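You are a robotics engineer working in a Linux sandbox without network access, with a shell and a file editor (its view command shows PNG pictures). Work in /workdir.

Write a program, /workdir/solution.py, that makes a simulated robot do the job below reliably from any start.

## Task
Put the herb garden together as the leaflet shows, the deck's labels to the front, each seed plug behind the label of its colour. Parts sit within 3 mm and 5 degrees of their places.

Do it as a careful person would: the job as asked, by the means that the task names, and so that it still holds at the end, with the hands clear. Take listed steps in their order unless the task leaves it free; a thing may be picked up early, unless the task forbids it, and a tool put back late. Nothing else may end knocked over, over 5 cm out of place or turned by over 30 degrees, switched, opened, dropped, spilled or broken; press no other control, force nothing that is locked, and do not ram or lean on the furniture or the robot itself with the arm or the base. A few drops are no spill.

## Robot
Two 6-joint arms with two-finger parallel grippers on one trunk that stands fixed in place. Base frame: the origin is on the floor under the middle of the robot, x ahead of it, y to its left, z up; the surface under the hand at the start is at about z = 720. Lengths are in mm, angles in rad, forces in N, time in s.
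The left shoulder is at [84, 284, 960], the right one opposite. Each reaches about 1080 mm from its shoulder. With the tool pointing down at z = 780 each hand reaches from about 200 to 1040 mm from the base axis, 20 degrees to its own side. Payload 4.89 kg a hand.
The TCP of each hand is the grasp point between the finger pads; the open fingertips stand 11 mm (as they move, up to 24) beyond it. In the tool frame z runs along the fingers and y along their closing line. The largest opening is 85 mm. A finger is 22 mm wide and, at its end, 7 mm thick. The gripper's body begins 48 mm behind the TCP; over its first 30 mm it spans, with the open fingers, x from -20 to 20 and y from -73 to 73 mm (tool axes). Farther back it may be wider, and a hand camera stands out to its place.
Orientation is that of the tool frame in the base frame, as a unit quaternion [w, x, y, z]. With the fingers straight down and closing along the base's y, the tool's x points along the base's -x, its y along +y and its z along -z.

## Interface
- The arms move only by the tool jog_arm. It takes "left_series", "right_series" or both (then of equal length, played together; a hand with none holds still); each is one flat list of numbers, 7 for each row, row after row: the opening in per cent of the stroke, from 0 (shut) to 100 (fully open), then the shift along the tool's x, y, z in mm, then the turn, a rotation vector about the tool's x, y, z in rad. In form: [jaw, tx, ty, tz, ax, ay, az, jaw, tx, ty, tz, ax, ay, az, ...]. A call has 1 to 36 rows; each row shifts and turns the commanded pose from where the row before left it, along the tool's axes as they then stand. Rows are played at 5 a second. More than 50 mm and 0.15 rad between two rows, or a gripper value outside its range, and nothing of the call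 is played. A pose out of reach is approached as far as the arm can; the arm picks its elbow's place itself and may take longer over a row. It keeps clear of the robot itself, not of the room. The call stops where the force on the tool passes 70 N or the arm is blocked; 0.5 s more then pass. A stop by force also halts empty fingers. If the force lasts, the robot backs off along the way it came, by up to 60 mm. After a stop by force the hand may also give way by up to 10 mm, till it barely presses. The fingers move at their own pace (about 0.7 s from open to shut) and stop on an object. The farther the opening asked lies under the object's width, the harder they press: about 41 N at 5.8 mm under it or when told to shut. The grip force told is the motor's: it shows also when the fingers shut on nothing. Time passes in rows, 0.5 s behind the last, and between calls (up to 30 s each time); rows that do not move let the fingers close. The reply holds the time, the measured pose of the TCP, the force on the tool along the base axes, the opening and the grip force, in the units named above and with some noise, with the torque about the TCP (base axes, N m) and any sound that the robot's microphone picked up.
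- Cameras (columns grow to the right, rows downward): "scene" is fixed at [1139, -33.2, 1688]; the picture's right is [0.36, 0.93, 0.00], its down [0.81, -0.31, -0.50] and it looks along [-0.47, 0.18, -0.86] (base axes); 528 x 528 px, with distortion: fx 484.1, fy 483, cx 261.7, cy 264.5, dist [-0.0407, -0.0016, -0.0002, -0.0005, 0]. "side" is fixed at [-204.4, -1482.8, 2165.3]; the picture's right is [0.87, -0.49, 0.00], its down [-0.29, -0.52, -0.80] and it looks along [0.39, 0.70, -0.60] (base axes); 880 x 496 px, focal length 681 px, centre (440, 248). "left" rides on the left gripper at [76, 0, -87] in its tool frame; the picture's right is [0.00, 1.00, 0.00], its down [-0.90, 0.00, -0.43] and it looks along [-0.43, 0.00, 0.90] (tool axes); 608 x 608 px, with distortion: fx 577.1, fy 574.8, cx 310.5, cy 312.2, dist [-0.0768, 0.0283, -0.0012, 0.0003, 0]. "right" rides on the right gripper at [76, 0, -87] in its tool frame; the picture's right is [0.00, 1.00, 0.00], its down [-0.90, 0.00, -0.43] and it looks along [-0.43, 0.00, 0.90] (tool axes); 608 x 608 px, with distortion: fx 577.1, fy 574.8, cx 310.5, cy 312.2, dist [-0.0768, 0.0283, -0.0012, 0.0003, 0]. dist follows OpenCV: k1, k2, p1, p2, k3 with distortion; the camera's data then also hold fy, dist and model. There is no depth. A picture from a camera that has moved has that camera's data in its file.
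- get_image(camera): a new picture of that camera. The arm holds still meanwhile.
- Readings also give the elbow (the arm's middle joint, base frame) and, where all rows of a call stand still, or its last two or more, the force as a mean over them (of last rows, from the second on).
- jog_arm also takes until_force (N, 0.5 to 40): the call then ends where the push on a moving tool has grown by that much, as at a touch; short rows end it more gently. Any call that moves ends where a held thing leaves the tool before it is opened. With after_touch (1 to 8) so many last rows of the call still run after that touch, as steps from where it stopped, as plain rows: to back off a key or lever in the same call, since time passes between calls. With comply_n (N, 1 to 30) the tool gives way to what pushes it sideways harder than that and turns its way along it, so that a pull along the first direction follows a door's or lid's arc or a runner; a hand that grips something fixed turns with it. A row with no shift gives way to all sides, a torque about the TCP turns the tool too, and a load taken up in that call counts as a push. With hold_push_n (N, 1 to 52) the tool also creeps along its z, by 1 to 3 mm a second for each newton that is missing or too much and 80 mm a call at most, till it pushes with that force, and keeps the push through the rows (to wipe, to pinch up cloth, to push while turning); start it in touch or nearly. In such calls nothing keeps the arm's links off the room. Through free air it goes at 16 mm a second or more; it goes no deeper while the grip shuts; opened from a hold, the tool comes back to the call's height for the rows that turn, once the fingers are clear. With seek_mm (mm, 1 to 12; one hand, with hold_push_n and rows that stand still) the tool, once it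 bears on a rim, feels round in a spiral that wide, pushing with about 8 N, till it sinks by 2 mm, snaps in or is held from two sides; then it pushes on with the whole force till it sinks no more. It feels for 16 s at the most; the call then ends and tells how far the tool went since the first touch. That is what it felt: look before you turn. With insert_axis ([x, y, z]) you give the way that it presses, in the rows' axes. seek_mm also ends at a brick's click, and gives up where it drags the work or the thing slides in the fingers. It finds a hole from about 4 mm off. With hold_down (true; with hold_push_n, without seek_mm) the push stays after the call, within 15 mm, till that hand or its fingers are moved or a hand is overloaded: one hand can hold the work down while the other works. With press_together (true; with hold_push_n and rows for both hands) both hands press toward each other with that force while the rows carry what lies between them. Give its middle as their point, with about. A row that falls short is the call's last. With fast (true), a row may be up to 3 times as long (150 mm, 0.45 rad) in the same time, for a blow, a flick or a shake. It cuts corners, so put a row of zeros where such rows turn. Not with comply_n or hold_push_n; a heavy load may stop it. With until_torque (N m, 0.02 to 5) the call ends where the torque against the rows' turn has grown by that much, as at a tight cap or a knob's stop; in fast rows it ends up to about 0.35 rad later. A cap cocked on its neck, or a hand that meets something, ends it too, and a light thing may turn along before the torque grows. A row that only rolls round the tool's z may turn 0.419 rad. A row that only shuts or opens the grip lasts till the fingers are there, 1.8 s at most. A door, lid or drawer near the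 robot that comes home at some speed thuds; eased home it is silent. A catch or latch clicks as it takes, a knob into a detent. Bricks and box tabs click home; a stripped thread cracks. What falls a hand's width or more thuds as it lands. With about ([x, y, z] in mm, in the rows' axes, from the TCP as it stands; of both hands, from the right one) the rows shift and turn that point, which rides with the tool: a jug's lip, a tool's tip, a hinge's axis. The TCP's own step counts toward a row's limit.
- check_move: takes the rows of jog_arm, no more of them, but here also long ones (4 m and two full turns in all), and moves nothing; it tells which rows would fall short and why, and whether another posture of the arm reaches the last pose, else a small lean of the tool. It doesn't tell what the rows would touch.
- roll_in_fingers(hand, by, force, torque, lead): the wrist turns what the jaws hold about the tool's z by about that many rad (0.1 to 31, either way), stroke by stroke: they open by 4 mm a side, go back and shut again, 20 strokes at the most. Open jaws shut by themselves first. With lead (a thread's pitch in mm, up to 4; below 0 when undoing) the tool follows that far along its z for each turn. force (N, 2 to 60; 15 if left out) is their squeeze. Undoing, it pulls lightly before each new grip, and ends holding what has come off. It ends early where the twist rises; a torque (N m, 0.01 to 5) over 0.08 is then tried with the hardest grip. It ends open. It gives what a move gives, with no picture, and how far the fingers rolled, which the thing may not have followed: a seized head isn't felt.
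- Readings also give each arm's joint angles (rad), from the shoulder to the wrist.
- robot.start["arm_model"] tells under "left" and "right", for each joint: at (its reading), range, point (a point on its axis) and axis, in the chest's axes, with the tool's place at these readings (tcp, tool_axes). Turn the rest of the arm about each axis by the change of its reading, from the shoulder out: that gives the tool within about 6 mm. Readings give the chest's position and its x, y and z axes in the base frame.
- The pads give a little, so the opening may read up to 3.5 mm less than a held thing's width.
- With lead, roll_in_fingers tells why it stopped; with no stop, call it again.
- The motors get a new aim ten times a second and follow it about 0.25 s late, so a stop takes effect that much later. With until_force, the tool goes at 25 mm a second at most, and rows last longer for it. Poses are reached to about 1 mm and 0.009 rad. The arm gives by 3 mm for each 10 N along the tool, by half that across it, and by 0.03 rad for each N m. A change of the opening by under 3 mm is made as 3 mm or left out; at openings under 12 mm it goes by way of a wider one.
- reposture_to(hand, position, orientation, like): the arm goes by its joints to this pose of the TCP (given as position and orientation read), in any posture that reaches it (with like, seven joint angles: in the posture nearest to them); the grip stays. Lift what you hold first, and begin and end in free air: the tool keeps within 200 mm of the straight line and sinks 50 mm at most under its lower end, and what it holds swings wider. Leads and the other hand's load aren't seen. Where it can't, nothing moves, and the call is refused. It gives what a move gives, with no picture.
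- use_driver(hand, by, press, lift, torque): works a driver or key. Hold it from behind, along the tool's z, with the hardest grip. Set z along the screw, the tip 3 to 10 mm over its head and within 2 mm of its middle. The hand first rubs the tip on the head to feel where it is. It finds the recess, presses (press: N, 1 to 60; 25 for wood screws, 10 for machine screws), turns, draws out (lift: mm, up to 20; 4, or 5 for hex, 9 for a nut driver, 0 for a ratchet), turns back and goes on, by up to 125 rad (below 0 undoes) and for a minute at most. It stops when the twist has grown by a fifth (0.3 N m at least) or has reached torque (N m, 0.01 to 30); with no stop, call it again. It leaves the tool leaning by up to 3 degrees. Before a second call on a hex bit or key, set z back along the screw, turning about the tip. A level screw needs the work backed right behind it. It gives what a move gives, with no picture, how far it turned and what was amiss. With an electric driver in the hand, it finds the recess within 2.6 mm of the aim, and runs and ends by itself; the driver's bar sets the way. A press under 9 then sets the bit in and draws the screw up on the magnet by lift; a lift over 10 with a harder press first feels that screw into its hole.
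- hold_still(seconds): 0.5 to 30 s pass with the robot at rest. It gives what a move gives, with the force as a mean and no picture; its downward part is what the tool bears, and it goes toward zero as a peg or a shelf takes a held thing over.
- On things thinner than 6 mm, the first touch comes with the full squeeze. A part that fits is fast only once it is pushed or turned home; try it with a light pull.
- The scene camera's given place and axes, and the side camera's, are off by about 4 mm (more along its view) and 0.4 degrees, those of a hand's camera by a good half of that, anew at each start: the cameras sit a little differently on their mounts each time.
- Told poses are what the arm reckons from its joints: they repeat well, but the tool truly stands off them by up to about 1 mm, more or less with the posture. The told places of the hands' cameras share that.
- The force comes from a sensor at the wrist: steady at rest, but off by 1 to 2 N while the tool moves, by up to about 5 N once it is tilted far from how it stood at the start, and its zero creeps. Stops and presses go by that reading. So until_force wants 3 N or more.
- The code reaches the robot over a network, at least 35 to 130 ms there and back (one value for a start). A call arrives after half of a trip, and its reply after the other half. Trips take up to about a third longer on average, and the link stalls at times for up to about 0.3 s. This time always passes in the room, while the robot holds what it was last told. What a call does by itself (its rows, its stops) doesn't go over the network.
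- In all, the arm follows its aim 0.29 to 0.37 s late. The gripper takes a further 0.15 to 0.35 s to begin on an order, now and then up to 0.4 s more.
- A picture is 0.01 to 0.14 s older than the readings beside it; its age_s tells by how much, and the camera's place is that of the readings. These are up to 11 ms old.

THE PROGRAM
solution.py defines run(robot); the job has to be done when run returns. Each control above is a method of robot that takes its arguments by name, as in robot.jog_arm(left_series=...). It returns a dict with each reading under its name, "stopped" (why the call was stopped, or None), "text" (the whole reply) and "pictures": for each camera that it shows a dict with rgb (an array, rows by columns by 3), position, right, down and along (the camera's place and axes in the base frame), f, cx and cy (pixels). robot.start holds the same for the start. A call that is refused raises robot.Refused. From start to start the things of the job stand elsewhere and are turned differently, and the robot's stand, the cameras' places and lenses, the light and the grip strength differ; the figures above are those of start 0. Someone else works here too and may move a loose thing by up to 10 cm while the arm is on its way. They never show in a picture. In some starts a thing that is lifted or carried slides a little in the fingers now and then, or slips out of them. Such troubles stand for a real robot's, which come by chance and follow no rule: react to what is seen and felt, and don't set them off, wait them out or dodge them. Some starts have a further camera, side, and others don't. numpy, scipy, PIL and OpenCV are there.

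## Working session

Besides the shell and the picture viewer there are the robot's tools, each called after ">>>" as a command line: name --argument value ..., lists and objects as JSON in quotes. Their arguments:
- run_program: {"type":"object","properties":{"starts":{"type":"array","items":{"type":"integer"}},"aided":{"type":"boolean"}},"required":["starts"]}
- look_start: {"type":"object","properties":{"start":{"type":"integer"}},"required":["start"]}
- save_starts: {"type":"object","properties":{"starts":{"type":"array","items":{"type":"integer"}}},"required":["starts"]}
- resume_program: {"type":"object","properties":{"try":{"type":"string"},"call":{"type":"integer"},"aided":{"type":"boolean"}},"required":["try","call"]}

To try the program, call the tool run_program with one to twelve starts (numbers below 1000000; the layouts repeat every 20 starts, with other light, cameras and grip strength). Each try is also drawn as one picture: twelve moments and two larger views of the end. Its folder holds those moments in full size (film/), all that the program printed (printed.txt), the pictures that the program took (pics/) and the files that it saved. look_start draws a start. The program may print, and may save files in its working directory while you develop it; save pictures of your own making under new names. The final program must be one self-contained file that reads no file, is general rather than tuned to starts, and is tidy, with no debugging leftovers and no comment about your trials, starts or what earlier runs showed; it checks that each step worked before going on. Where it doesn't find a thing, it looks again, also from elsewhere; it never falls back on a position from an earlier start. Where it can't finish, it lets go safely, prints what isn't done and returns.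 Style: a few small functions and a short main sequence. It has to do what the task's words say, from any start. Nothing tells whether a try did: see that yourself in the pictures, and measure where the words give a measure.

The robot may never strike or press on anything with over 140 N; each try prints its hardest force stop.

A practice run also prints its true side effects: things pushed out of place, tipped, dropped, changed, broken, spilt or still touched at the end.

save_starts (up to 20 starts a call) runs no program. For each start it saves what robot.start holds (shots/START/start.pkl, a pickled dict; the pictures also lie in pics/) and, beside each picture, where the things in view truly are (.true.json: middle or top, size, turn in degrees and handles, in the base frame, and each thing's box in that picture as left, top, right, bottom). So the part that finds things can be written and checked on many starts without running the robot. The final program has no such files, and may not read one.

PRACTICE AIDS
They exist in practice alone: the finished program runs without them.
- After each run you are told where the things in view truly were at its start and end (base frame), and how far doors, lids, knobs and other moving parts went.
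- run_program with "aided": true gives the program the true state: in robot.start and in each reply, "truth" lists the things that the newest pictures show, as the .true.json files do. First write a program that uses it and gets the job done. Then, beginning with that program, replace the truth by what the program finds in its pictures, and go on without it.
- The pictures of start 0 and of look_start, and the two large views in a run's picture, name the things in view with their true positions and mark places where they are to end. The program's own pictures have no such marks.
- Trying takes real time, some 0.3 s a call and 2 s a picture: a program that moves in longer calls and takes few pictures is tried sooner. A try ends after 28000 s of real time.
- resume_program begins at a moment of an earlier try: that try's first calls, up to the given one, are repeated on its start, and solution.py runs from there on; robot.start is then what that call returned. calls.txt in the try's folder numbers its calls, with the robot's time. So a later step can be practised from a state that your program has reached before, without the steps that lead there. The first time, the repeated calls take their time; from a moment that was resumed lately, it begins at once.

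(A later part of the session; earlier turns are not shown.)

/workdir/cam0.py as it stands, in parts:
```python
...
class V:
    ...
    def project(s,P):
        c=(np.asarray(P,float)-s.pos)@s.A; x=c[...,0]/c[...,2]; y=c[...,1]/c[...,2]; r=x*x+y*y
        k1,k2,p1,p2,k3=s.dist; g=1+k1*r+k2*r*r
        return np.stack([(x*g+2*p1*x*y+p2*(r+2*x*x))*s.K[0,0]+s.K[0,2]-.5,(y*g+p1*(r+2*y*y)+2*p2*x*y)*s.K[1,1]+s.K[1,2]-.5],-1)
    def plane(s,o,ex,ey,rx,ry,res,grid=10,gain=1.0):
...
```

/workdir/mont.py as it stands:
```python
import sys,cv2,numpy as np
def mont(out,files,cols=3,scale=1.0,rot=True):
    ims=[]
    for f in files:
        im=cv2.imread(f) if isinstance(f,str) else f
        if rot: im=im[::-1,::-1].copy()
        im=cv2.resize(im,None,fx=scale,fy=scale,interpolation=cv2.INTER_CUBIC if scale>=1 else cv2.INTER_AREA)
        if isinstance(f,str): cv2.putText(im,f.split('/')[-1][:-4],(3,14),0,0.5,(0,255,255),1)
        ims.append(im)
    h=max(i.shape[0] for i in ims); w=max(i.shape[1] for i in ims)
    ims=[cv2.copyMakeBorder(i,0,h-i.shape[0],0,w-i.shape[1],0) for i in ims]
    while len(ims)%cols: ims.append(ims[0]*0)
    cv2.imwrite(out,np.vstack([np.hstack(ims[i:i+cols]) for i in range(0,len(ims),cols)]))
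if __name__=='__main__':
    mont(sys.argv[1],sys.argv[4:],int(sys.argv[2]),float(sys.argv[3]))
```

>>> run_program --starts '[0,1,2,3,4,5,6,7,8,9]' --aided true

```text
start 0: the program ran to its end; ended at 80 s after 58 calls; force stops 0; side effects: none; picture: runs/005_start0/film.png
truly, at the start (base frame, mm): herb garden tank middle [677.0, 182.0, 755.0], turned -92.0 degrees; planting deck middle [700.0, 589.0, 733.0], turned 0.0 degrees; net pot middle [786.0, 108.0, 745.0], turned -152.0 degrees; green seed plug middle [676.0, -46.0, 742.0], turned -15.0 degrees; grow dome middle [489.0, -106.0, 736.0], turned 158.0 degrees; net pot middle [431.0, 213.0, 745.0], turned -80.0 degrees; purple seed plug middle [839.0, -57.0, 742.0], turned 26.0 degrees; grow dome middle [683.0, -200.0, 736.0], turned -106.0 degrees; net pot middle [828.0, 350.0, 745.0], turned 173.0 degrees; yellow seed plug middle [558.0, -111.0, 742.0], turned 51.0 degrees; grow dome middle [596.0, -249.0, 736.0], turned -147.0 degrees; net pot middle [532.0, 701.0, 745.0], turned -141.0 degrees; orange seed plug middle [550.0, -6.0, 742.0], turned -52.0 degrees; grow dome middle [798.0, -178.0, 736.0], turned 93.0 degrees; net pot middle [797.0, 248.0, 745.0], turned -80.0 degrees; blue seed plug middle [791.0, -109.0, 742.0], turned 38.0 degrees
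truly, at the end (base frame, mm): herb garden tank middle [677.0, 182.0, 755.0], turned -92.0 degrees; planting deck middle [700.0, 589.0, 733.0], turned 0.0 degrees; net pot middle [786.0, 108.0, 745.0], turned -152.0 degrees; green seed plug middle [676.0, -46.0, 742.0], turned -15.0 degrees; grow dome middle [489.0, -106.0, 736.0], turned 158.0 degrees; net pot middle [431.0, 213.0, 745.0], turned -80.0 degrees; purple seed plug middle [839.0, -57.0, 742.0], turned 26.0 degrees; grow dome middle [683.0, -200.0, 736.0], turned -106.0 degrees; net pot middle [828.0, 350.0, 745.0], turned 173.0 degrees; yellow seed plug middle [558.0, -111.0, 742.0], turned 51.0 degrees; grow dome middle [596.0, -249.0, 736.0], turned -147.0 degrees; net pot middle [532.0, 701.0, 745.0], turned -141.0 degrees; orange seed plug middle [550.0, -6.0, 742.0], turned -52.0 degrees; grow dome middle [798.0, -178.0, 736.0], turned 93.0 degrees; net pot middle [797.0, 248.0, 745.0], turned -80.0 degrees; blue seed plug middle [791.0, -109.0, 742.0], turned 38.0 degrees

start 1: the program ran to its end; ended at 78 s after 58 calls; force stops 0; side effects: none; picture: runs/005_start1/film.png
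truly, at the start (base frame, mm): herb garden tank middle [648.0, 156.0, 755.0], turned -92.0 degrees; planting deck middle [649.0, 549.0, 733.0], turned -3.0 degrees; net pot middle [403.0, 336.0, 745.0], turned -108.0 degrees; green seed plug middle [766.0, -22.0, 742.0], turned -43.0 degrees; grow dome middle [395.0, -344.0, 736.0], turned -74.0 degrees; net pot middle [554.0, 443.0, 745.0], turned -32.0 degrees; purple seed plug middle [637.0, -102.0, 742.0], turned -114.0 degrees; grow dome middle [699.0, -182.0, 736.0], turned -117.0 degrees; net pot middle [640.0, 432.0, 745.0], turned 41.0 degrees; yellow seed plug middle [412.0, -110.0, 742.0], turned -114.0 degrees; grow dome middle [370.0, -21.0, 736.0], turned -90.0 degrees; net pot middle [451.0, 111.0, 745.0], turned 72.0 degrees; orange seed plug middle [473.0, -42.0, 742.0], turned -84.0 degrees; grow dome middle [517.0, -219.0, 736.0], turned -80.0 degrees; net pot middle [751.0, 159.0, 745.0], turned 39.0 degrees; blue seed plug middle [576.0, -196.0, 742.0], turned -119.0 degrees
truly, at the end (base frame, mm): herb garden tank middle [648.0, 156.0, 755.0], turned -92.0 degrees; planting deck middle [649.0, 549.0, 733.0], turned -3.0 degrees; net pot middle [403.0, 336.0, 745.0], turned -108.0 degrees; green seed plug middle [766.0, -22.0, 742.0], turned -43.0 degrees; grow dome middle [395.0, -344.0, 736.0], turned -74.0 degrees; net pot middle [554.0, 443.0, 745.0], turned -32.0 degrees; purple seed plug middle [637.0, -102.0, 742.0], turned -114.0 degrees; grow dome middle [699.0, -182.0, 736.0], turned -117.0 degrees; net pot middle [640.0, 432.0, 745.0], turned 41.0 degrees; yellow seed plug middle [412.0, -110.0, 742.0], turned -114.0 degrees; grow dome middle [370.0, -21.0, 736.0], turned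 -90.0 degrees; net pot middle [451.0, 111.0, 745.0], turned 72.0 degrees; orange seed plug middle [473.0, -42.0, 742.0], turned -84.0 degrees; grow dome middle [517.0, -219.0, 736.0], turned -80.0 degrees; net pot middle [751.0, 159.0, 745.0], turned 39.0 degrees; blue seed plug middle [576.0, -196.0, 742.0], turned -119.0 degrees

start 2: the program ran to its end; ended at 75 s after 58 calls; force stops 0; side effects: none; picture: runs/005_start2/film.png
truly, at the start (base frame, mm): herb garden tank middle [491.0, -29.0, 755.0], turned -92.0 degrees; planting deck middle [519.0, 434.0, 733.0], turned 171.0 degrees; net pot middle [402.0, 201.0, 745.0], turned -126.0 degrees; green seed plug middle [398.0, -118.0, 742.0], turned -99.0 degrees; grow dome middle [326.0, -318.0, 736.0], turned -119.0 degrees; net pot middle [613.0, -44.0, 745.0], turned -58.0 degrees; purple seed plug middle [542.0, -282.0, 742.0], turned -6.0 degrees; grow dome middle [618.0, -446.0, 736.0], turned 109.0 degrees; net pot middle [385.0, 283.0, 745.0], turned 103.0 degrees; yellow seed plug middle [484.0, -343.0, 742.0], turned -93.0 degrees; grow dome middle [426.0, -381.0, 736.0], turned 48.0 degrees; net pot middle [475.0, 213.0, 745.0], turned 31.0 degrees; orange seed plug middle [429.0, -246.0, 742.0], turned -9.0 degrees; grow dome middle [460.0, -561.0, 736.0], turned -5.0 degrees; net pot middle [560.0, 248.0, 745.0], turned 58.0 degrees; blue seed plug middle [455.0, -294.0, 742.0], turned 106.0 degrees
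truly, at the end (base frame, mm): herb garden tank middle [491.0, -29.0, 755.0], turned -92.0 degrees; planting deck middle [519.0, 434.0, 733.0], turned 171.0 degrees; net pot middle [402.0, 201.0, 745.0], turned -126.0 degrees; green seed plug middle [398.0, -118.0, 742.0], turned -99.0 degrees; grow dome middle [326.0, -318.0, 736.0], turned -119.0 degrees; net pot middle [613.0, -44.0, 745.0], turned -58.0 degrees; purple seed plug middle [542.0, -282.0, 742.0], turned -6.0 degrees; grow dome middle [618.0, -446.0, 736.0], turned 109.0 degrees; net pot middle [385.0, 283.0, 745.0], turned 103.0 degrees; yellow seed plug middle [484.0, -343.0, 742.0], turned -93.0 degrees; grow dome middle [426.0, -381.0, 736.0], turned 48.0 degrees; net pot middle [475.0, 213.0, 745.0], turned 31.0 degrees; orange seed plug middle [429.0, -246.0, 742.0], turned -9.0 degrees; grow dome middle [460.0, -561.0, 736.0], turned -5.0 degrees; net pot middle [560.0, 248.0, 745.0], turned 58.0 degrees; blue seed plug middle [455.0, -294.0, 742.0], turned 106.0 degrees

start 3: the program ran to its end; ended at 78 s after 58 calls; force stops 0; side effects: none; picture: runs/005_start3/film.png
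truly, at the start (base frame, mm): herb garden tank middle [704.0, -26.0, 755.0], turned -87.0 degrees; planting deck middle [629.0, 436.0, 733.0], turned 7.0 degrees; net pot middle [613.0, 294.0, 745.0], turned -8.0 degrees; green seed plug middle [740.0, -265.0, 742.0], turned -88.0 degrees; grow dome middle [696.0, -409.0, 736.0], turned -45.0 degrees; net pot middle [842.0, 141.0, 745.0], turned 3.0 degrees; purple seed plug middle [814.0, -260.0, 742.0], turned -68.0 degrees; grow dome middle [614.0, -432.0, 736.0], turned 168.0 degrees; net pot middle [488.0, 36.0, 745.0], turned -91.0 degrees; yellow seed plug middle [492.0, -237.0, 742.0], turned -108.0 degrees; grow dome middle [469.0, -490.0, 736.0], turned 10.0 degrees; net pot middle [498.0, 191.0, 745.0], turned 81.0 degrees; orange seed plug middle [505.0, -156.0, 742.0], turned -64.0 degrees; grow dome middle [497.0, -321.0, 736.0], turned -135.0 degrees; net pot middle [637.0, 202.0, 745.0], turned -52.0 degrees; blue seed plug middle [564.0, -334.0, 742.0], turned -70.0 degrees
truly, at the end (base frame, mm): herb garden tank middle [704.0, -26.0, 755.0], turned -87.0 degrees; planting deck middle [629.0, 436.0, 733.0], turned 7.0 degrees; net pot middle [613.0, 294.0, 745.0], turned -8.0 degrees; green seed plug middle [740.0, -265.0, 742.0], turned -88.0 degrees; grow dome middle [696.0, -409.0, 736.0], turned -45.0 degrees; net pot middle [842.0, 141.0, 745.0], turned 3.0 degrees; purple seed plug middle [814.0, -260.0, 742.0], turned -68.0 degrees; grow dome middle [614.0, -432.0, 736.0], turned 168.0 degrees; net pot middle [488.0, 36.0, 745.0], turned -91.0 degrees; yellow seed plug middle [492.0, -237.0, 742.0], turned -108.0 degrees; grow dome middle [469.0, -490.0, 736.0], turned 10.0 degrees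; net pot middle [498.0, 191.0, 745.0], turned 81.0 degrees; orange seed plug middle [505.0, -156.0, 742.0], turned -64.0 degrees; grow dome middle [497.0, -321.0, 736.0], turned -135.0 degrees; net pot middle [637.0, 202.0, 745.0], turned -52.0 degrees; blue seed plug middle [564.0, -334.0, 742.0], turned -70.0 degrees

start 4: the program ran to its end; ended at 82 s after 58 calls; force stops 0; side effects: none; picture: runs/005_start4/film.png
truly, at the start (base frame, mm): herb garden tank middle [704.0, 31.0, 755.0], turned -91.0 degrees; planting deck middle [620.0, 450.0, 733.0], turned 25.0 degrees; net pot middle [653.0, 287.0, 745.0], turned 52.0 degrees; green seed plug middle [641.0, -204.0, 742.0], turned 42.0 degrees; grow dome middle [812.0, -155.0, 736.0], turned 129.0 degrees; net pot middle [524.0, -46.0, 745.0], turned 80.0 degrees; purple seed plug middle [721.0, -230.0, 742.0], turned -67.0 degrees; grow dome middle [685.0, -377.0, 736.0], turned -36.0 degrees; net pot middle [478.0, 183.0, 745.0], turned -46.0 degrees; yellow seed plug middle [494.0, -172.0, 742.0], turned -87.0 degrees; grow dome middle [594.0, -394.0, 736.0], turned 54.0 degrees; net pot middle [394.0, 203.0, 745.0], turned 177.0 degrees; orange seed plug middle [570.0, -197.0, 742.0], turned -102.0 degrees; grow dome middle [784.0, -259.0, 736.0], turned -147.0 degrees; net pot middle [836.0, 115.0, 745.0], turned 20.0 degrees; blue seed plug middle [635.0, -281.0, 742.0], turned -124.0 degrees
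truly, at the end (base frame, mm): herb garden tank middle [704.0, 31.0, 755.0], turned -91.0 degrees; planting deck middle [620.0, 450.0, 733.0], turned 25.0 degrees; net pot middle [653.0, 287.0, 745.0], turned 52.0 degrees; green seed plug middle [641.0, -204.0, 742.0], turned 42.0 degrees; grow dome middle [812.0, -155.0, 736.0], turned 129.0 degrees; net pot middle [524.0, -46.0, 745.0], turned 80.0 degrees; purple seed plug middle [721.0, -230.0, 742.0], turned -67.0 degrees; grow dome middle [685.0, -377.0, 736.0], turned -36.0 degrees; net pot middle [478.0, 183.0, 745.0], turned -46.0 degrees; yellow seed plug middle [494.0, -172.0, 742.0], turned -87.0 degrees; grow dome middle [594.0, -394.0, 736.0], turned 54.0 degrees; net pot middle [394.0, 203.0, 745.0], turned 177.0 degrees; orange seed plug middle [570.0, -197.0, 742.0], turned -102.0 degrees; grow dome middle [784.0, -259.0, 736.0], turned -147.0 degrees; net pot middle [836.0, 115.0, 745.0], turned 20.0 degrees; blue seed plug middle [635.0, -281.0, 742.0], turned -124.0 degrees

start 5: the program ran to its end; ended at 77 s after 58 calls; force stops 0; side effects: none; picture: runs/005_start5/film.png
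truly, at the start (base frame, mm): herb garden tank middle [574.0, 89.0, 755.0], turned -88.0 degrees; planting deck middle [577.0, 480.0, 733.0], turned 5.0 degrees; net pot middle [346.0, 115.0, 745.0], turned -28.0 degrees; green seed plug middle [596.0, -156.0, 742.0], turned -69.0 degrees; grow dome middle [315.0, -302.0, 736.0], turned -95.0 degrees; net pot middle [362.0, 192.0, 745.0], turned 74.0 degrees; purple seed plug middle [679.0, -188.0, 742.0], turned 0.0 degrees; grow dome middle [399.0, -127.0, 736.0], turned -149.0 degrees; net pot middle [692.0, 616.0, 745.0], turned 130.0 degrees; yellow seed plug middle [463.0, -209.0, 742.0], turned -120.0 degrees; grow dome middle [708.0, 14.0, 736.0], turned 103.0 degrees; net pot middle [718.0, 233.0, 745.0], turned -174.0 degrees; orange seed plug middle [494.0, -132.0, 742.0], turned -108.0 degrees; grow dome middle [393.0, -358.0, 736.0], turned 129.0 degrees; net pot middle [284.0, 258.0, 745.0], turned -71.0 degrees; blue seed plug middle [634.0, -234.0, 742.0], turned -85.0 degrees
truly, at the end (base frame, mm): herb garden tank middle [574.0, 89.0, 755.0], turned -88.0 degrees; planting deck middle [577.0, 480.0, 733.0], turned 5.0 degrees; net pot middle [346.0, 115.0, 745.0], turned -28.0 degrees; green seed plug middle [596.0, -156.0, 742.0], turned -69.0 degrees; grow dome middle [315.0, -302.0, 736.0], turned -95.0 degrees; net pot middle [362.0, 192.0, 745.0], turned 74.0 degrees; purple seed plug middle [679.0, -188.0, 742.0], turned 0.0 degrees; grow dome middle [399.0, -127.0, 736.0], turned -149.0 degrees; net pot middle [692.0, 616.0, 745.0], turned 130.0 degrees; yellow seed plug middle [463.0, -209.0, 742.0], turned -120.0 degrees; grow dome middle [708.0, 14.0, 736.0], turned 103.0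 degrees; net pot middle [718.0, 233.0, 745.0], turned -174.0 degrees; orange seed plug middle [494.0, -132.0, 742.0], turned -108.0 degrees; grow dome middle [393.0, -358.0, 736.0], turned 129.0 degrees; net pot middle [284.0, 258.0, 745.0], turned -71.0 degrees; blue seed plug middle [634.0, -234.0, 742.0], turned -85.0 degrees

start 6: the program ran to its end; ended at 75 s after 58 calls; force stops 0; side effects: none; picture: runs/005_start6/film.png
truly, at the start (base frame, mm): herb garden tank middle [618.0, 20.0, 755.0], turned -89.0 degrees; planting deck middle [626.0, 462.0, 733.0], turned -10.0 degrees; net pot middle [468.0, 286.0, 745.0], turned -105.0 degrees; green seed plug middle [563.0, -195.0, 742.0], turned -97.0 degrees; grow dome middle [677.0, -358.0, 736.0], turned -124.0 degrees; net pot middle [414.0, 204.0, 745.0], turned 125.0 degrees; purple seed plug middle [719.0, -172.0, 742.0], turned -77.0 degrees; grow dome middle [444.0, -169.0, 736.0], turned -95.0 degrees; net pot middle [745.0, 31.0, 745.0], turned 71.0 degrees; yellow seed plug middle [388.0, -126.0, 742.0], turned 46.0 degrees; grow dome middle [455.0, 23.0, 736.0], turned -178.0 degrees; net pot middle [593.0, 292.0, 745.0], turned -114.0 degrees; orange seed plug middle [535.0, -242.0, 742.0], turned 142.0 degrees; grow dome middle [602.0, -435.0, 736.0], turned 2.0 degrees; net pot middle [684.0, 289.0, 745.0], turned -125.0 degrees; blue seed plug middle [653.0, -212.0, 742.0], turned -71.0 degrees
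truly, at the end (base frame, mm): herb garden tank middle [618.0, 20.0, 755.0], turned -89.0 degrees; planting deck middle [626.0, 462.0, 733.0], turned -10.0 degrees; net pot middle [468.0, 286.0, 745.0], turned -105.0 degrees; green seed plug middle [563.0, -195.0, 742.0], turned -97.0 degrees; grow dome middle [677.0, -358.0, 736.0], turned -124.0 degrees; net pot middle [414.0, 204.0, 745.0], turned 125.0 degrees; purple seed plug middle [719.0, -172.0, 742.0], turned -77.0 degrees; grow dome middle [444.0, -169.0, 736.0], turned -95.0 degrees; net pot middle [745.0, 31.0, 745.0], turned 71.0 degrees; yellow seed plug middle [388.0, -126.0, 742.0], turned 46.0 degrees; grow dome middle [455.0, 23.0, 736.0], turned -178.0 degrees; net pot middle [593.0, 292.0, 745.0], turned -114.0 degrees; orange seed plug middle [535.0, -242.0, 742.0], turned 142.0 degrees; grow dome middle [602.0, -435.0, 736.0], turned 2.0 degrees; net pot middle [684.0, 289.0, 745.0], turned -125.0 degrees; blue seed plug middle [653.0, -212.0, 742.0], turned -71.0 degrees

start 7: the program ran to its end; ended at 78 s after 58 calls; force stops 0; side effects: none; picture: runs/005_start7/film.png
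truly, at the start (base frame, mm): herb garden tank middle [544.0, 64.0, 755.0], turned -95.0 degrees; planting deck middle [601.0, 505.0, 733.0], turned 85.0 degrees; net pot middle [685.0, 228.0, 745.0], turned 120.0 degrees; green seed plug middle [551.0, -166.0, 742.0], turned -81.0 degrees; grow dome middle [386.0, -240.0, 736.0], turned -157.0 degrees; net pot middle [437.0, 265.0, 745.0], turned 165.0 degrees; purple seed plug middle [664.0, -129.0, 742.0], turned -98.0 degrees; grow dome middle [438.0, -444.0, 736.0], turned 95.0 degrees; net pot middle [589.0, 305.0, 745.0], turned 33.0 degrees; yellow seed plug middle [524.0, -265.0, 742.0], turned -103.0 degrees; grow dome middle [402.0, -356.0, 736.0], turned -64.0 degrees; net pot middle [436.0, 370.0, 745.0], turned 107.0 degrees; orange seed plug middle [489.0, -207.0, 742.0], turned -66.0 degrees; grow dome middle [621.0, -274.0, 736.0], turned 137.0 degrees; net pot middle [692.0, -29.0, 745.0], turned -41.0 degrees; blue seed plug middle [608.0, -175.0, 742.0], turned -99.0 degrees
truly, at the end (base frame, mm): herb garden tank middle [544.0, 64.0, 755.0], turned -95.0 degrees; planting deck middle [601.0, 505.0, 733.0], turned 85.0 degrees; net pot middle [685.0, 228.0, 745.0], turned 120.0 degrees; green seed plug middle [551.0, -166.0, 742.0], turned -81.0 degrees; grow dome middle [386.0, -240.0, 736.0], turned -157.0 degrees; net pot middle [437.0, 265.0, 745.0], turned 165.0 degrees; purple seed plug middle [664.0, -129.0, 742.0], turned -98.0 degrees; grow dome middle [438.0, -444.0, 736.0], turned 95.0 degrees; net pot middle [589.0, 305.0, 745.0], turned 33.0 degrees; yellow seed plug middle [524.0, -265.0, 742.0], turned -103.0 degrees; grow dome middle [402.0, -356.0, 736.0], turned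 -64.0 degrees; net pot middle [436.0, 370.0, 745.0], turned 107.0 degrees; orange seed plug middle [489.0, -207.0, 742.0], turned -66.0 degrees; grow dome middle [621.0, -274.0, 736.0], turned 137.0 degrees; net pot middle [692.0, -29.0, 745.0], turned -41.0 degrees; blue seed plug middle [608.0, -175.0, 742.0], turned -99.0 degrees

start 8: the program ran to its end; ended at 82 s after 58 calls; force stops 0; side effects: none; picture: runs/005_start8/film.png
truly, at the start (base frame, mm): herb garden tank middle [673.0, -37.0, 755.0], turned -91.0 degrees; planting deck middle [592.0, 422.0, 733.0], turned -1.0 degrees; net pot middle [631.0, 224.0, 745.0], turned 128.0 degrees; green seed plug middle [588.0, -265.0, 742.0], turned -110.0 degrees; grow dome middle [346.0, -258.0, 736.0], turned -35.0 degrees; net pot middle [438.0, 259.0, 745.0], turned 78.0 degrees; purple seed plug middle [797.0, -196.0, 742.0], turned 75.0 degrees; grow dome middle [634.0, -396.0, 736.0], turned -28.0 degrees; net pot middle [553.0, 187.0, 745.0], turned -178.0 degrees; yellow seed plug middle [464.0, -265.0, 742.0], turned -68.0 degrees; grow dome middle [391.0, -405.0, 736.0], turned -66.0 degrees; net pot middle [652.0, 300.0, 745.0], turned 13.0 degrees; orange seed plug middle [540.0, -298.0, 742.0], turned 67.0 degrees; grow dome middle [754.0, -375.0, 736.0], turned -147.0 degrees; net pot middle [789.0, -12.0, 745.0], turned -80.0 degrees; blue seed plug middle [739.0, -295.0, 742.0], turned -117.0 degrees
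truly, at the end (base frame, mm): herb garden tank middle [673.0, -37.0, 755.0], turned -91.0 degrees; planting deck middle [592.0, 422.0, 733.0], turned -1.0 degrees; net pot middle [631.0, 224.0, 745.0], turned 128.0 degrees; green seed plug middle [588.0, -265.0, 742.0], turned -110.0 degrees; grow dome middle [346.0, -258.0, 736.0], turned -35.0 degrees; net pot middle [438.0, 259.0, 745.0], turned 78.0 degrees; purple seed plug middle [797.0, -196.0, 742.0], turned 75.0 degrees; grow dome middle [634.0, -396.0, 736.0], turned -28.0 degrees; net pot middle [553.0, 187.0, 745.0], turned -178.0 degrees; yellow seed plug middle [464.0, -265.0, 742.0], turned -68.0 degrees; grow dome middle [391.0, -405.0, 736.0], turned -66.0 degrees; net pot middle [652.0, 300.0, 745.0], turned 13.0 degrees; orange seed plug middle [540.0, -298.0, 742.0], turned 67.0 degrees; grow dome middle [754.0, -375.0, 736.0], turned -147.0 degrees; net pot middle [789.0, -12.0, 745.0], turned -80.0 degrees; blue seed plug middle [739.0, -295.0, 742.0], turned -117.0 degrees

start 9: the program ran to its end; ended at 78 s after 58 calls; force stops 0; side effects: none; picture: runs/005_start9/film.png
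truly, at the start (base frame, mm): herb garden tank middle [748.0, 15.0, 755.0], turned -88.0 degrees; planting deck middle [748.0, 432.0, 733.0], turned 173.0 degrees; net pot middle [628.0, 247.0, 745.0], turned -13.0 degrees; green seed plug middle [710.0, -241.0, 742.0], turned -39.0 degrees; grow dome middle [833.0, -332.0, 736.0], turned 80.0 degrees; net pot middle [505.0, 85.0, 745.0], turned 11.0 degrees; purple seed plug middle [885.0, -200.0, 742.0], turned 43.0 degrees; grow dome middle [863.0, -417.0, 736.0], turned 57.0 degrees; net pot middle [865.0, 34.0, 745.0], turned -121.0 degrees; yellow seed plug middle [525.0, -233.0, 742.0], turned -109.0 degrees; grow dome middle [720.0, -407.0, 736.0], turned 36.0 degrees; net pot middle [775.0, 308.0, 745.0], turned -138.0 degrees; orange seed plug middle [639.0, -301.0, 742.0], turned -106.0 degrees; grow dome middle [871.0, -122.0, 736.0], turned -179.0 degrees; net pot middle [470.0, 160.0, 745.0], turned -111.0 degrees; blue seed plug middle [708.0, -326.0, 742.0], turned -99.0 degrees
truly, at the end (base frame, mm): herb garden tank middle [748.0, 15.0, 755.0], turned -88.0 degrees; planting deck middle [748.0, 432.0, 733.0], turned 173.0 degrees; net pot middle [628.0, 247.0, 745.0], turned -13.0 degrees; green seed plug middle [710.0, -241.0, 742.0], turned -39.0 degrees; grow dome middle [833.0, -332.0, 736.0], turned 80.0 degrees; net pot middle [505.0, 85.0, 745.0], turned 11.0 degrees; purple seed plug middle [885.0, -200.0, 742.0], turned 43.0 degrees; grow dome middle [863.0, -417.0, 736.0], turned 57.0 degrees; net pot middle [865.0, 34.0, 745.0], turned -121.0 degrees; yellow seed plug middle [525.0, -233.0, 742.0], turned -109.0 degrees; grow dome middle [720.0, -407.0, 736.0], turned 36.0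 degrees; net pot middle [775.0, 308.0, 745.0], turned -138.0 degrees; orange seed plug middle [639.0, -301.0, 742.0], turned -106.0 degrees; grow dome middle [871.0, -122.0, 736.0], turned -179.0 degrees; net pot middle [470.0, 160.0, 745.0], turned -111.0 degrees; blue seed plug middle [708.0, -326.0, 742.0], turned -99.0 degrees
```

```bash
cd /workdir; ls runs; df -h . | tail -1; du -sh runs
```

```text
002_start0
003_start12
004_start0
005_start0
005_start1
005_start2
005_start3
005_start4
005_start5
005_start6
005_start7
005_start8
005_start9
/dev/vda        252G  2.0G   80G   3% /
475M	runs
```

```bash
cd /workdir
python3 -c "
import pickle,numpy as np
from mont import mont
for i in range(10):
    d=pickle.load(open(f'runs/005_start{i}/log.pkl','rb'))
    print(i,[(k,l['tag'],round(np.linalg.norm(l['pos']-l['want']))) for k,l in enumerate(d['log']) if np.linalg.norm(l['pos']-l['want'])>4])
d=pickle.load(open(f'runs/005_start5/log.pkl','rb'))
mont('v/a.png',[l['pic']['rgb'][...,::-1] for l in d['log'] if l['tag']=='survey'],4,0.7)
"
```

```text
0 []
1 []
2 [(1, 'survey', 75)]
3 [(0, 'survey', 18), (1, 'survey', 134), (10, 'hole', 21)]
4 []
5 []
6 []
7 []
8 []
9 [(0, 'survey', 4), (1, 'survey', 136), (10, 'hole', 21)]
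```

View /workdir/v/a.png

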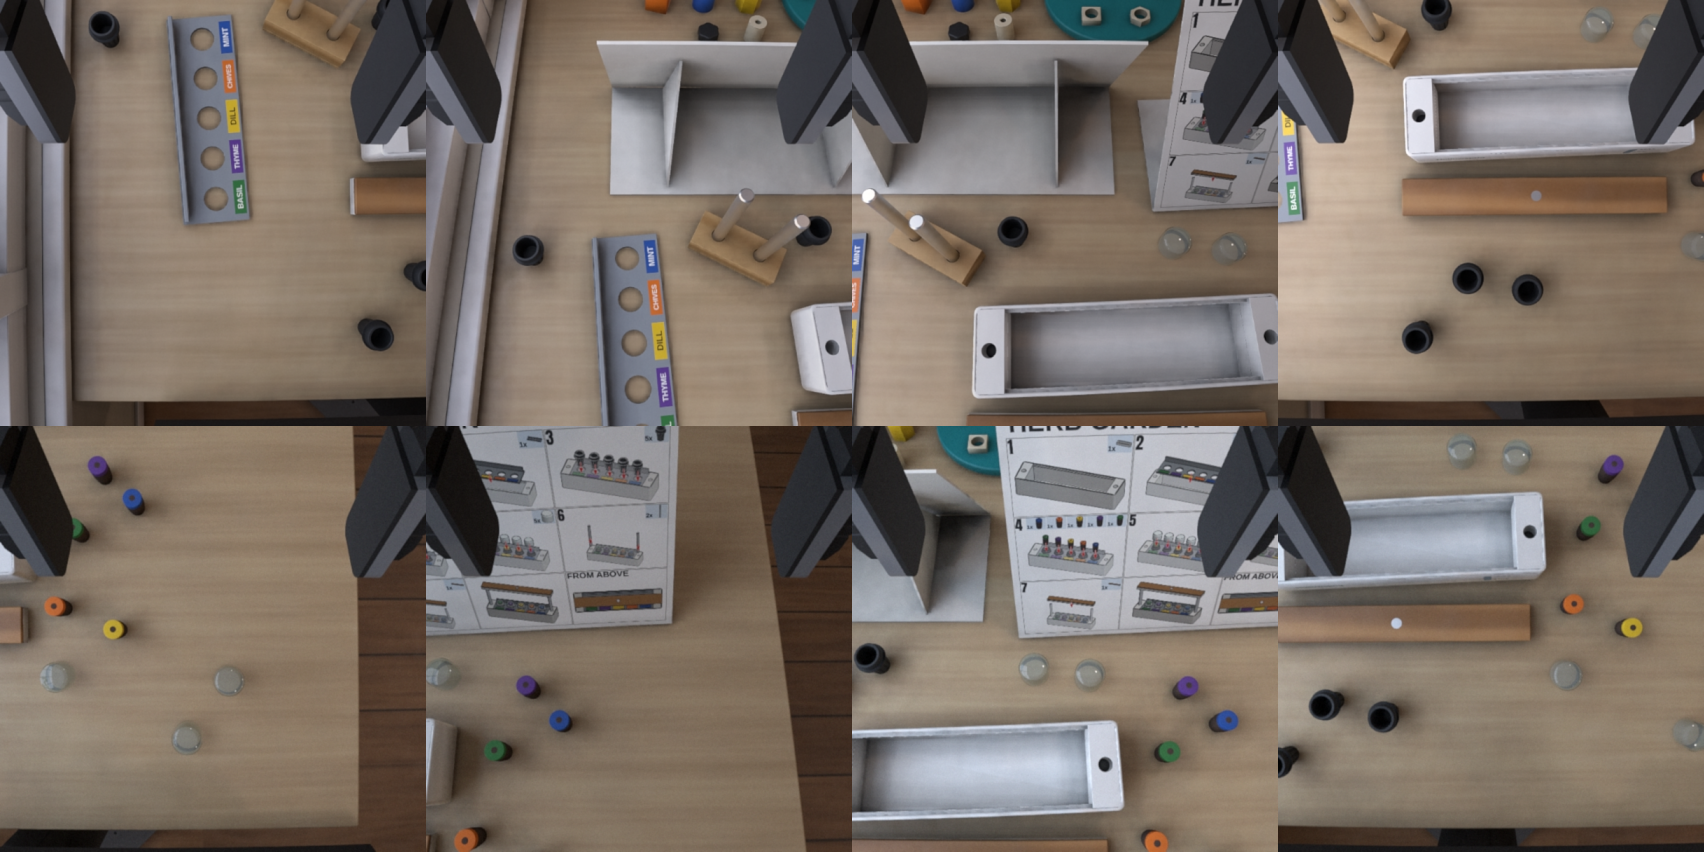

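```bash
cd /workdir; head -8 runs/005_start3/calls.txt; python3 -c "
import pickle,numpy as np,cv2
from mont import mont
for i in (2,3,9):
    d=pickle.load(open(f'runs/005_start{i}/log.pkl','rb'))
    for k in (0,1,10): l=d['log'][k]; print(i,k,l['pos'],l['want'].round())
ims=[]
for i in (3,9,0):
    d=pickle.load(open(f'runs/005_start{i}/log.pkl','rb'))
    ims+=[d['log'][k]['pic']['rgb'][...,::-1] for k in (0,)]
ims+=[cv2.imread('shots/3/pics/000_side.png')[::-1,::-1][:,200:808]]
mont('v/a.png',ims,4,0.7)
"; ls runs/005_start3/film
```

```text
1 3.4 s jog_arm
2 5.9 s jog_arm
3 7.6 s jog_arm
4 7.6 s get_image
5 8.8 s jog_arm
6 8.8 s get_image
7 11.8 s jog_arm
8 11.8 s get_image
2 0 [ 482.7  479.5 1169.1] [ 482.  480. 1169.]
2 1 [ 553.6  479.1 1173.8] [ 628.  480. 1177.]
2 10 [ 464.1 -229.4  956.2] [ 463. -229.  956.]
3 0 [ 464.1  477.6 1168. ] [ 482.  480. 1169.]
3 1 [ 494.2  477.7 1171.2] [ 628.  480. 1177.]
3 10 [ 694.2 -216.7  937.3] [ 691. -226.  956.]
9 0 [ 477.9  478.9 1168.3] [ 482.  480. 1169.]
9 1 [ 492.9  467.  1169.8] [ 628.  480. 1177.]
9 10 [ 734.  -176.2  937.2] [ 732. -185.  956.]
00_0s.png
01_6s.png
02_12s.png
03_26s.png
04_34s.png
05_40s.png
06_47s.png
07_54s.png
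08_59s.png
09_72s.png
10_78s.png
11_78s.png
```

View /workdir/v/a.png

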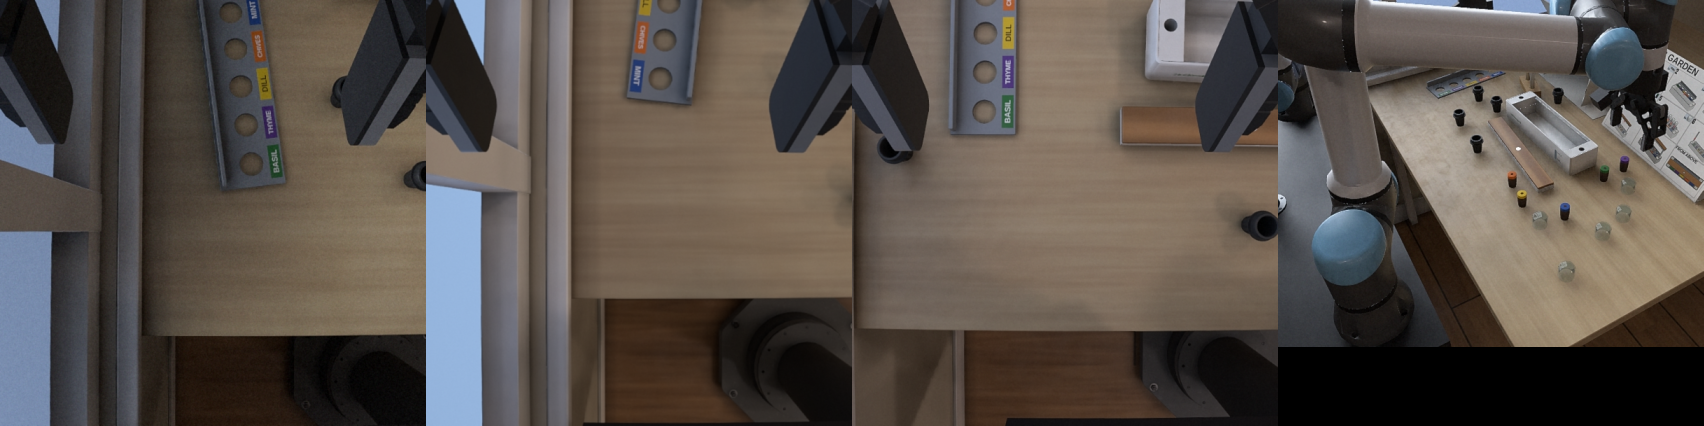

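```bash
cd /workdir; cat >> cam0.py <<'EOF'
class VP(V):
    def __init__(s,d):
        s.im=d['rgb'][...,::-1].copy()
        s.pos=np.array(d['position']); s.A=np.array([d['right'],d['down'],d['along']]).T
        s.K=np.array([[d['f'],0,d['cx']],[0,d.get('fy',d['f']),d['cy']],[0,0,1]]); s.dist=np.array(d.get('dist',[0]*5),float)
def ray(v,px):
    q=cv2.undistortPoints(np.array([[px]],float)+.5,v.K,v.dist)[0,0]; d=v.A@np.array([*q,1]); return d/np.linalg.norm(d)
def tri(obs):
    A=np.zeros((3,3)); b=np.zeros(3)
    for v,px in obs:
        d=ray(v,px); M=np.eye(3)-np.outer(d,d); A+=M; b+=M@v.pos
    return np.linalg.solve(A,b)
EOF
python3 -c "
import pickle,numpy as np,cv2
from mont import mont; from cam0 import *
d=pickle.load(open(f'runs/005_start3/log.pkl','rb'))
a=VP(d['log'][0]['pic']); b=V('shots/3/pics/000_scene.png'); c=V('shots/3/pics/000_side.png')
ims=[v.plane([520,0,0],[0,1,0],[0,0,1],(540,760),(700,920),0.42,20,1.6) for v in (a,b,c)]
mont('v/a.png',ims,3,1,False); print(a.pos,b.pos,c.pos)
"
```

```text
[ 425.9  477.1 1277. ] [1126.2 -633.2 1435.9] [   72.8 -1035.6  1620. ]
```

View /workdir/v/a.png

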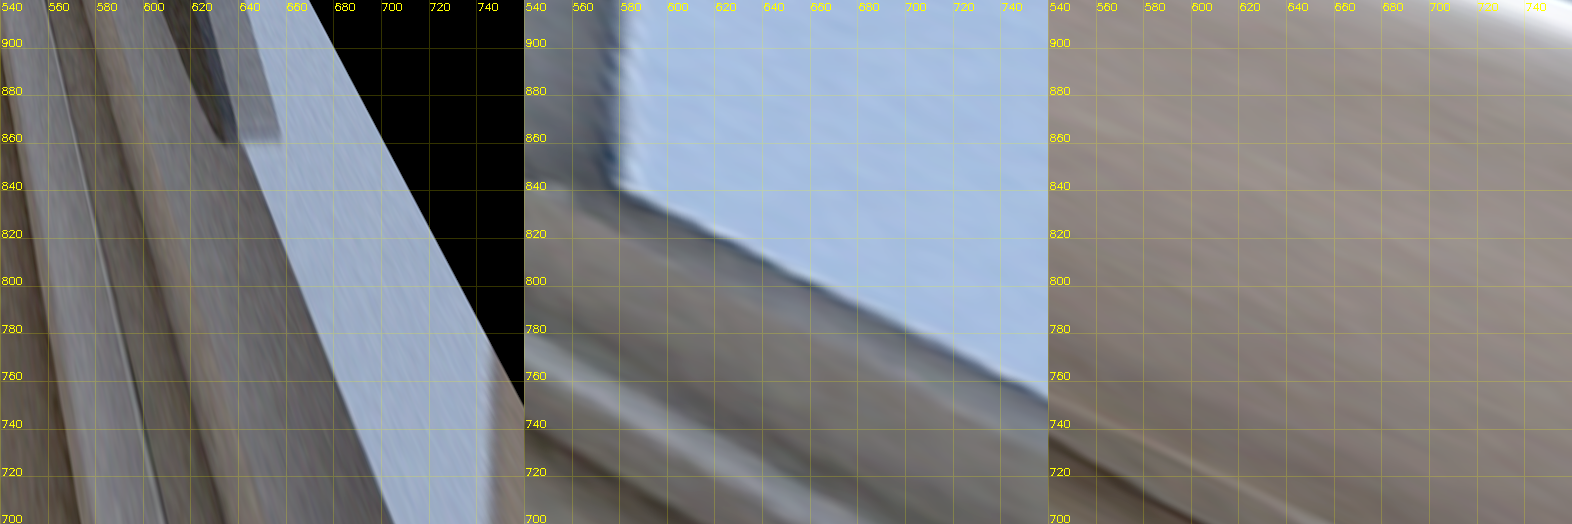

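```bash
cd /workdir; cat > t2.py <<'EOF'
import pickle,numpy as np,cv2
from mont import mont; from cam0 import *
def cap(p,z):
    W=p-242*z; d=W[:2]-[60,420]; a=np.arctan2(d[1],d[0])+np.arcsin(134/np.hypot(*d))
    lat=np.array([-np.sin(a),np.cos(a),0]); f=np.cross(z,lat); f/=np.linalg.norm(f)
    return (W-100*f+182*lat).round(),round(np.degrees(a))
ims=[]
for i in range(10):
    d=pickle.load(open(f'runs/005_start{i}/log.pkl','rb'))
    a=VP(d['log'][0]['pic']); ys=np.arange(500,800,0.5); out=[]
    for x in (330,440):
        px=a.project(np.c_[ys*0+x,ys,ys*0+757]).astype(np.float32)
        c=cv2.remap(cv2.GaussianBlur(a.im,(0,0),1),px[None,:,0],px[None,:,1],1)[0].astype(float)
        s=np.log((c[:,2]+3)/(c[:,0]+3)); g=s[:-6]-s[6:]; g[(c[6:].max(1)==0)|(c[6:,0]>190)]=0; k=np.where(g>0.7*g[g<0.45].max())[0][0]; out.append(ys[k+3])
    T=d['truth']; dk=T[1]; t=np.radians(dk['yaw']); rib=np.array(dk['centre'])+39.5*np.array([-np.sin(t),np.cos(t),0])
    print(i,'sill',out,'rib',rib.round()[:2],cap(rib,np.array([0,0,-1])),[ (cap(l['pos'],l['rot'][:,2])) for l in d['log'][:2]], [(t['centre'][:2],cap(np.array(t['centre']),np.array([0,0,-1]))) for t in T if t['name']=='net pot' and t['centre'][1]>500])
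    if i in(2,3,9,8): ims.append(a.plane([0,0,799],[1,0,0],[0,1,0],(300,600),(520,700),0.8,40,1.5))
mont('v/a.png',ims,4,1,False)
EOF
python3 t2.py
```

```text
0 sill [np.float64(752.5), np.float64(752.0)] rib [700. 628.] (array([523., 738., 975.]), 30) [(array([ 436.,  617., 1427.]), 21), (array([ 495.,  620., 1427.]), 19)] [([532.0, 701.0], (array([333., 759., 987.]), 45))]
1 sill [np.float64(704.0), np.float64(705.0)] rib [651. 588.] (array([476., 701., 975.]), 29) [(array([ 436.,  617., 1428.]), 21), (array([ 496.,  619., 1426.]), 19)] []
2 sill [np.float64(565.0), np.float64(565.5)] rib [513. 395.] (array([372., 547., 975.]), 14) [(array([ 434.,  615., 1428.]), 21), (array([ 466.,  617., 1432.]), 20)] []
3 sill [np.float64(564.0), np.float64(563.5)] rib [624. 475.] (array([470., 614., 975.]), 19) [(array([ 399.,  609., 1427.]), 22), (array([ 418.,  610., 1430.]), 21)] []
4 sill [np.float64(610.5), np.float64(610.5)] rib [603. 486.] (array([445., 620., 975.]), 21) [(array([ 435.,  617., 1428.]), 21), (array([ 496.,  620., 1426.]), 19)] []
5 sill [np.float64(660.0), np.float64(660.5)] rib [574. 519.] (array([404., 640., 975.]), 26) [(array([ 435.,  616., 1427.]), 21), (array([ 495.,  620., 1426.]), 19)] [([692.0, 616.0], (array([516., 727., 987.]), 29))]
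6 sill [np.float64(611.5), np.float64(611.0)] rib [633. 501.] (array([473., 634., 975.]), 21) [(array([ 434.,  616., 1428.]), 21), (array([ 497.,  620., 1426.]), 19)] []
7 sill [np.float64(658.0), np.float64(658.0)] rib [562. 508.] (array([394., 630., 975.]), 25) [(array([ 433.,  616., 1427.]), 21), (array([ 497.,  619., 1426.]), 19)] []
8 sill [np.float64(566.5), np.float64(567.0)] rib [593. 461.] (array([439., 601., 975.]), 19) [(array([ 435.,  615., 1428.]), 21), (array([ 496.,  620., 1426.]), 19)] []
9 sill [np.float64(520.0), np.float64(681.0)] rib [743. 393.] (array([616., 557., 975.]), 9) [(array([ 425.,  613., 1427.]), 21), (array([ 436.,  604., 1429.]), 20)] []
```

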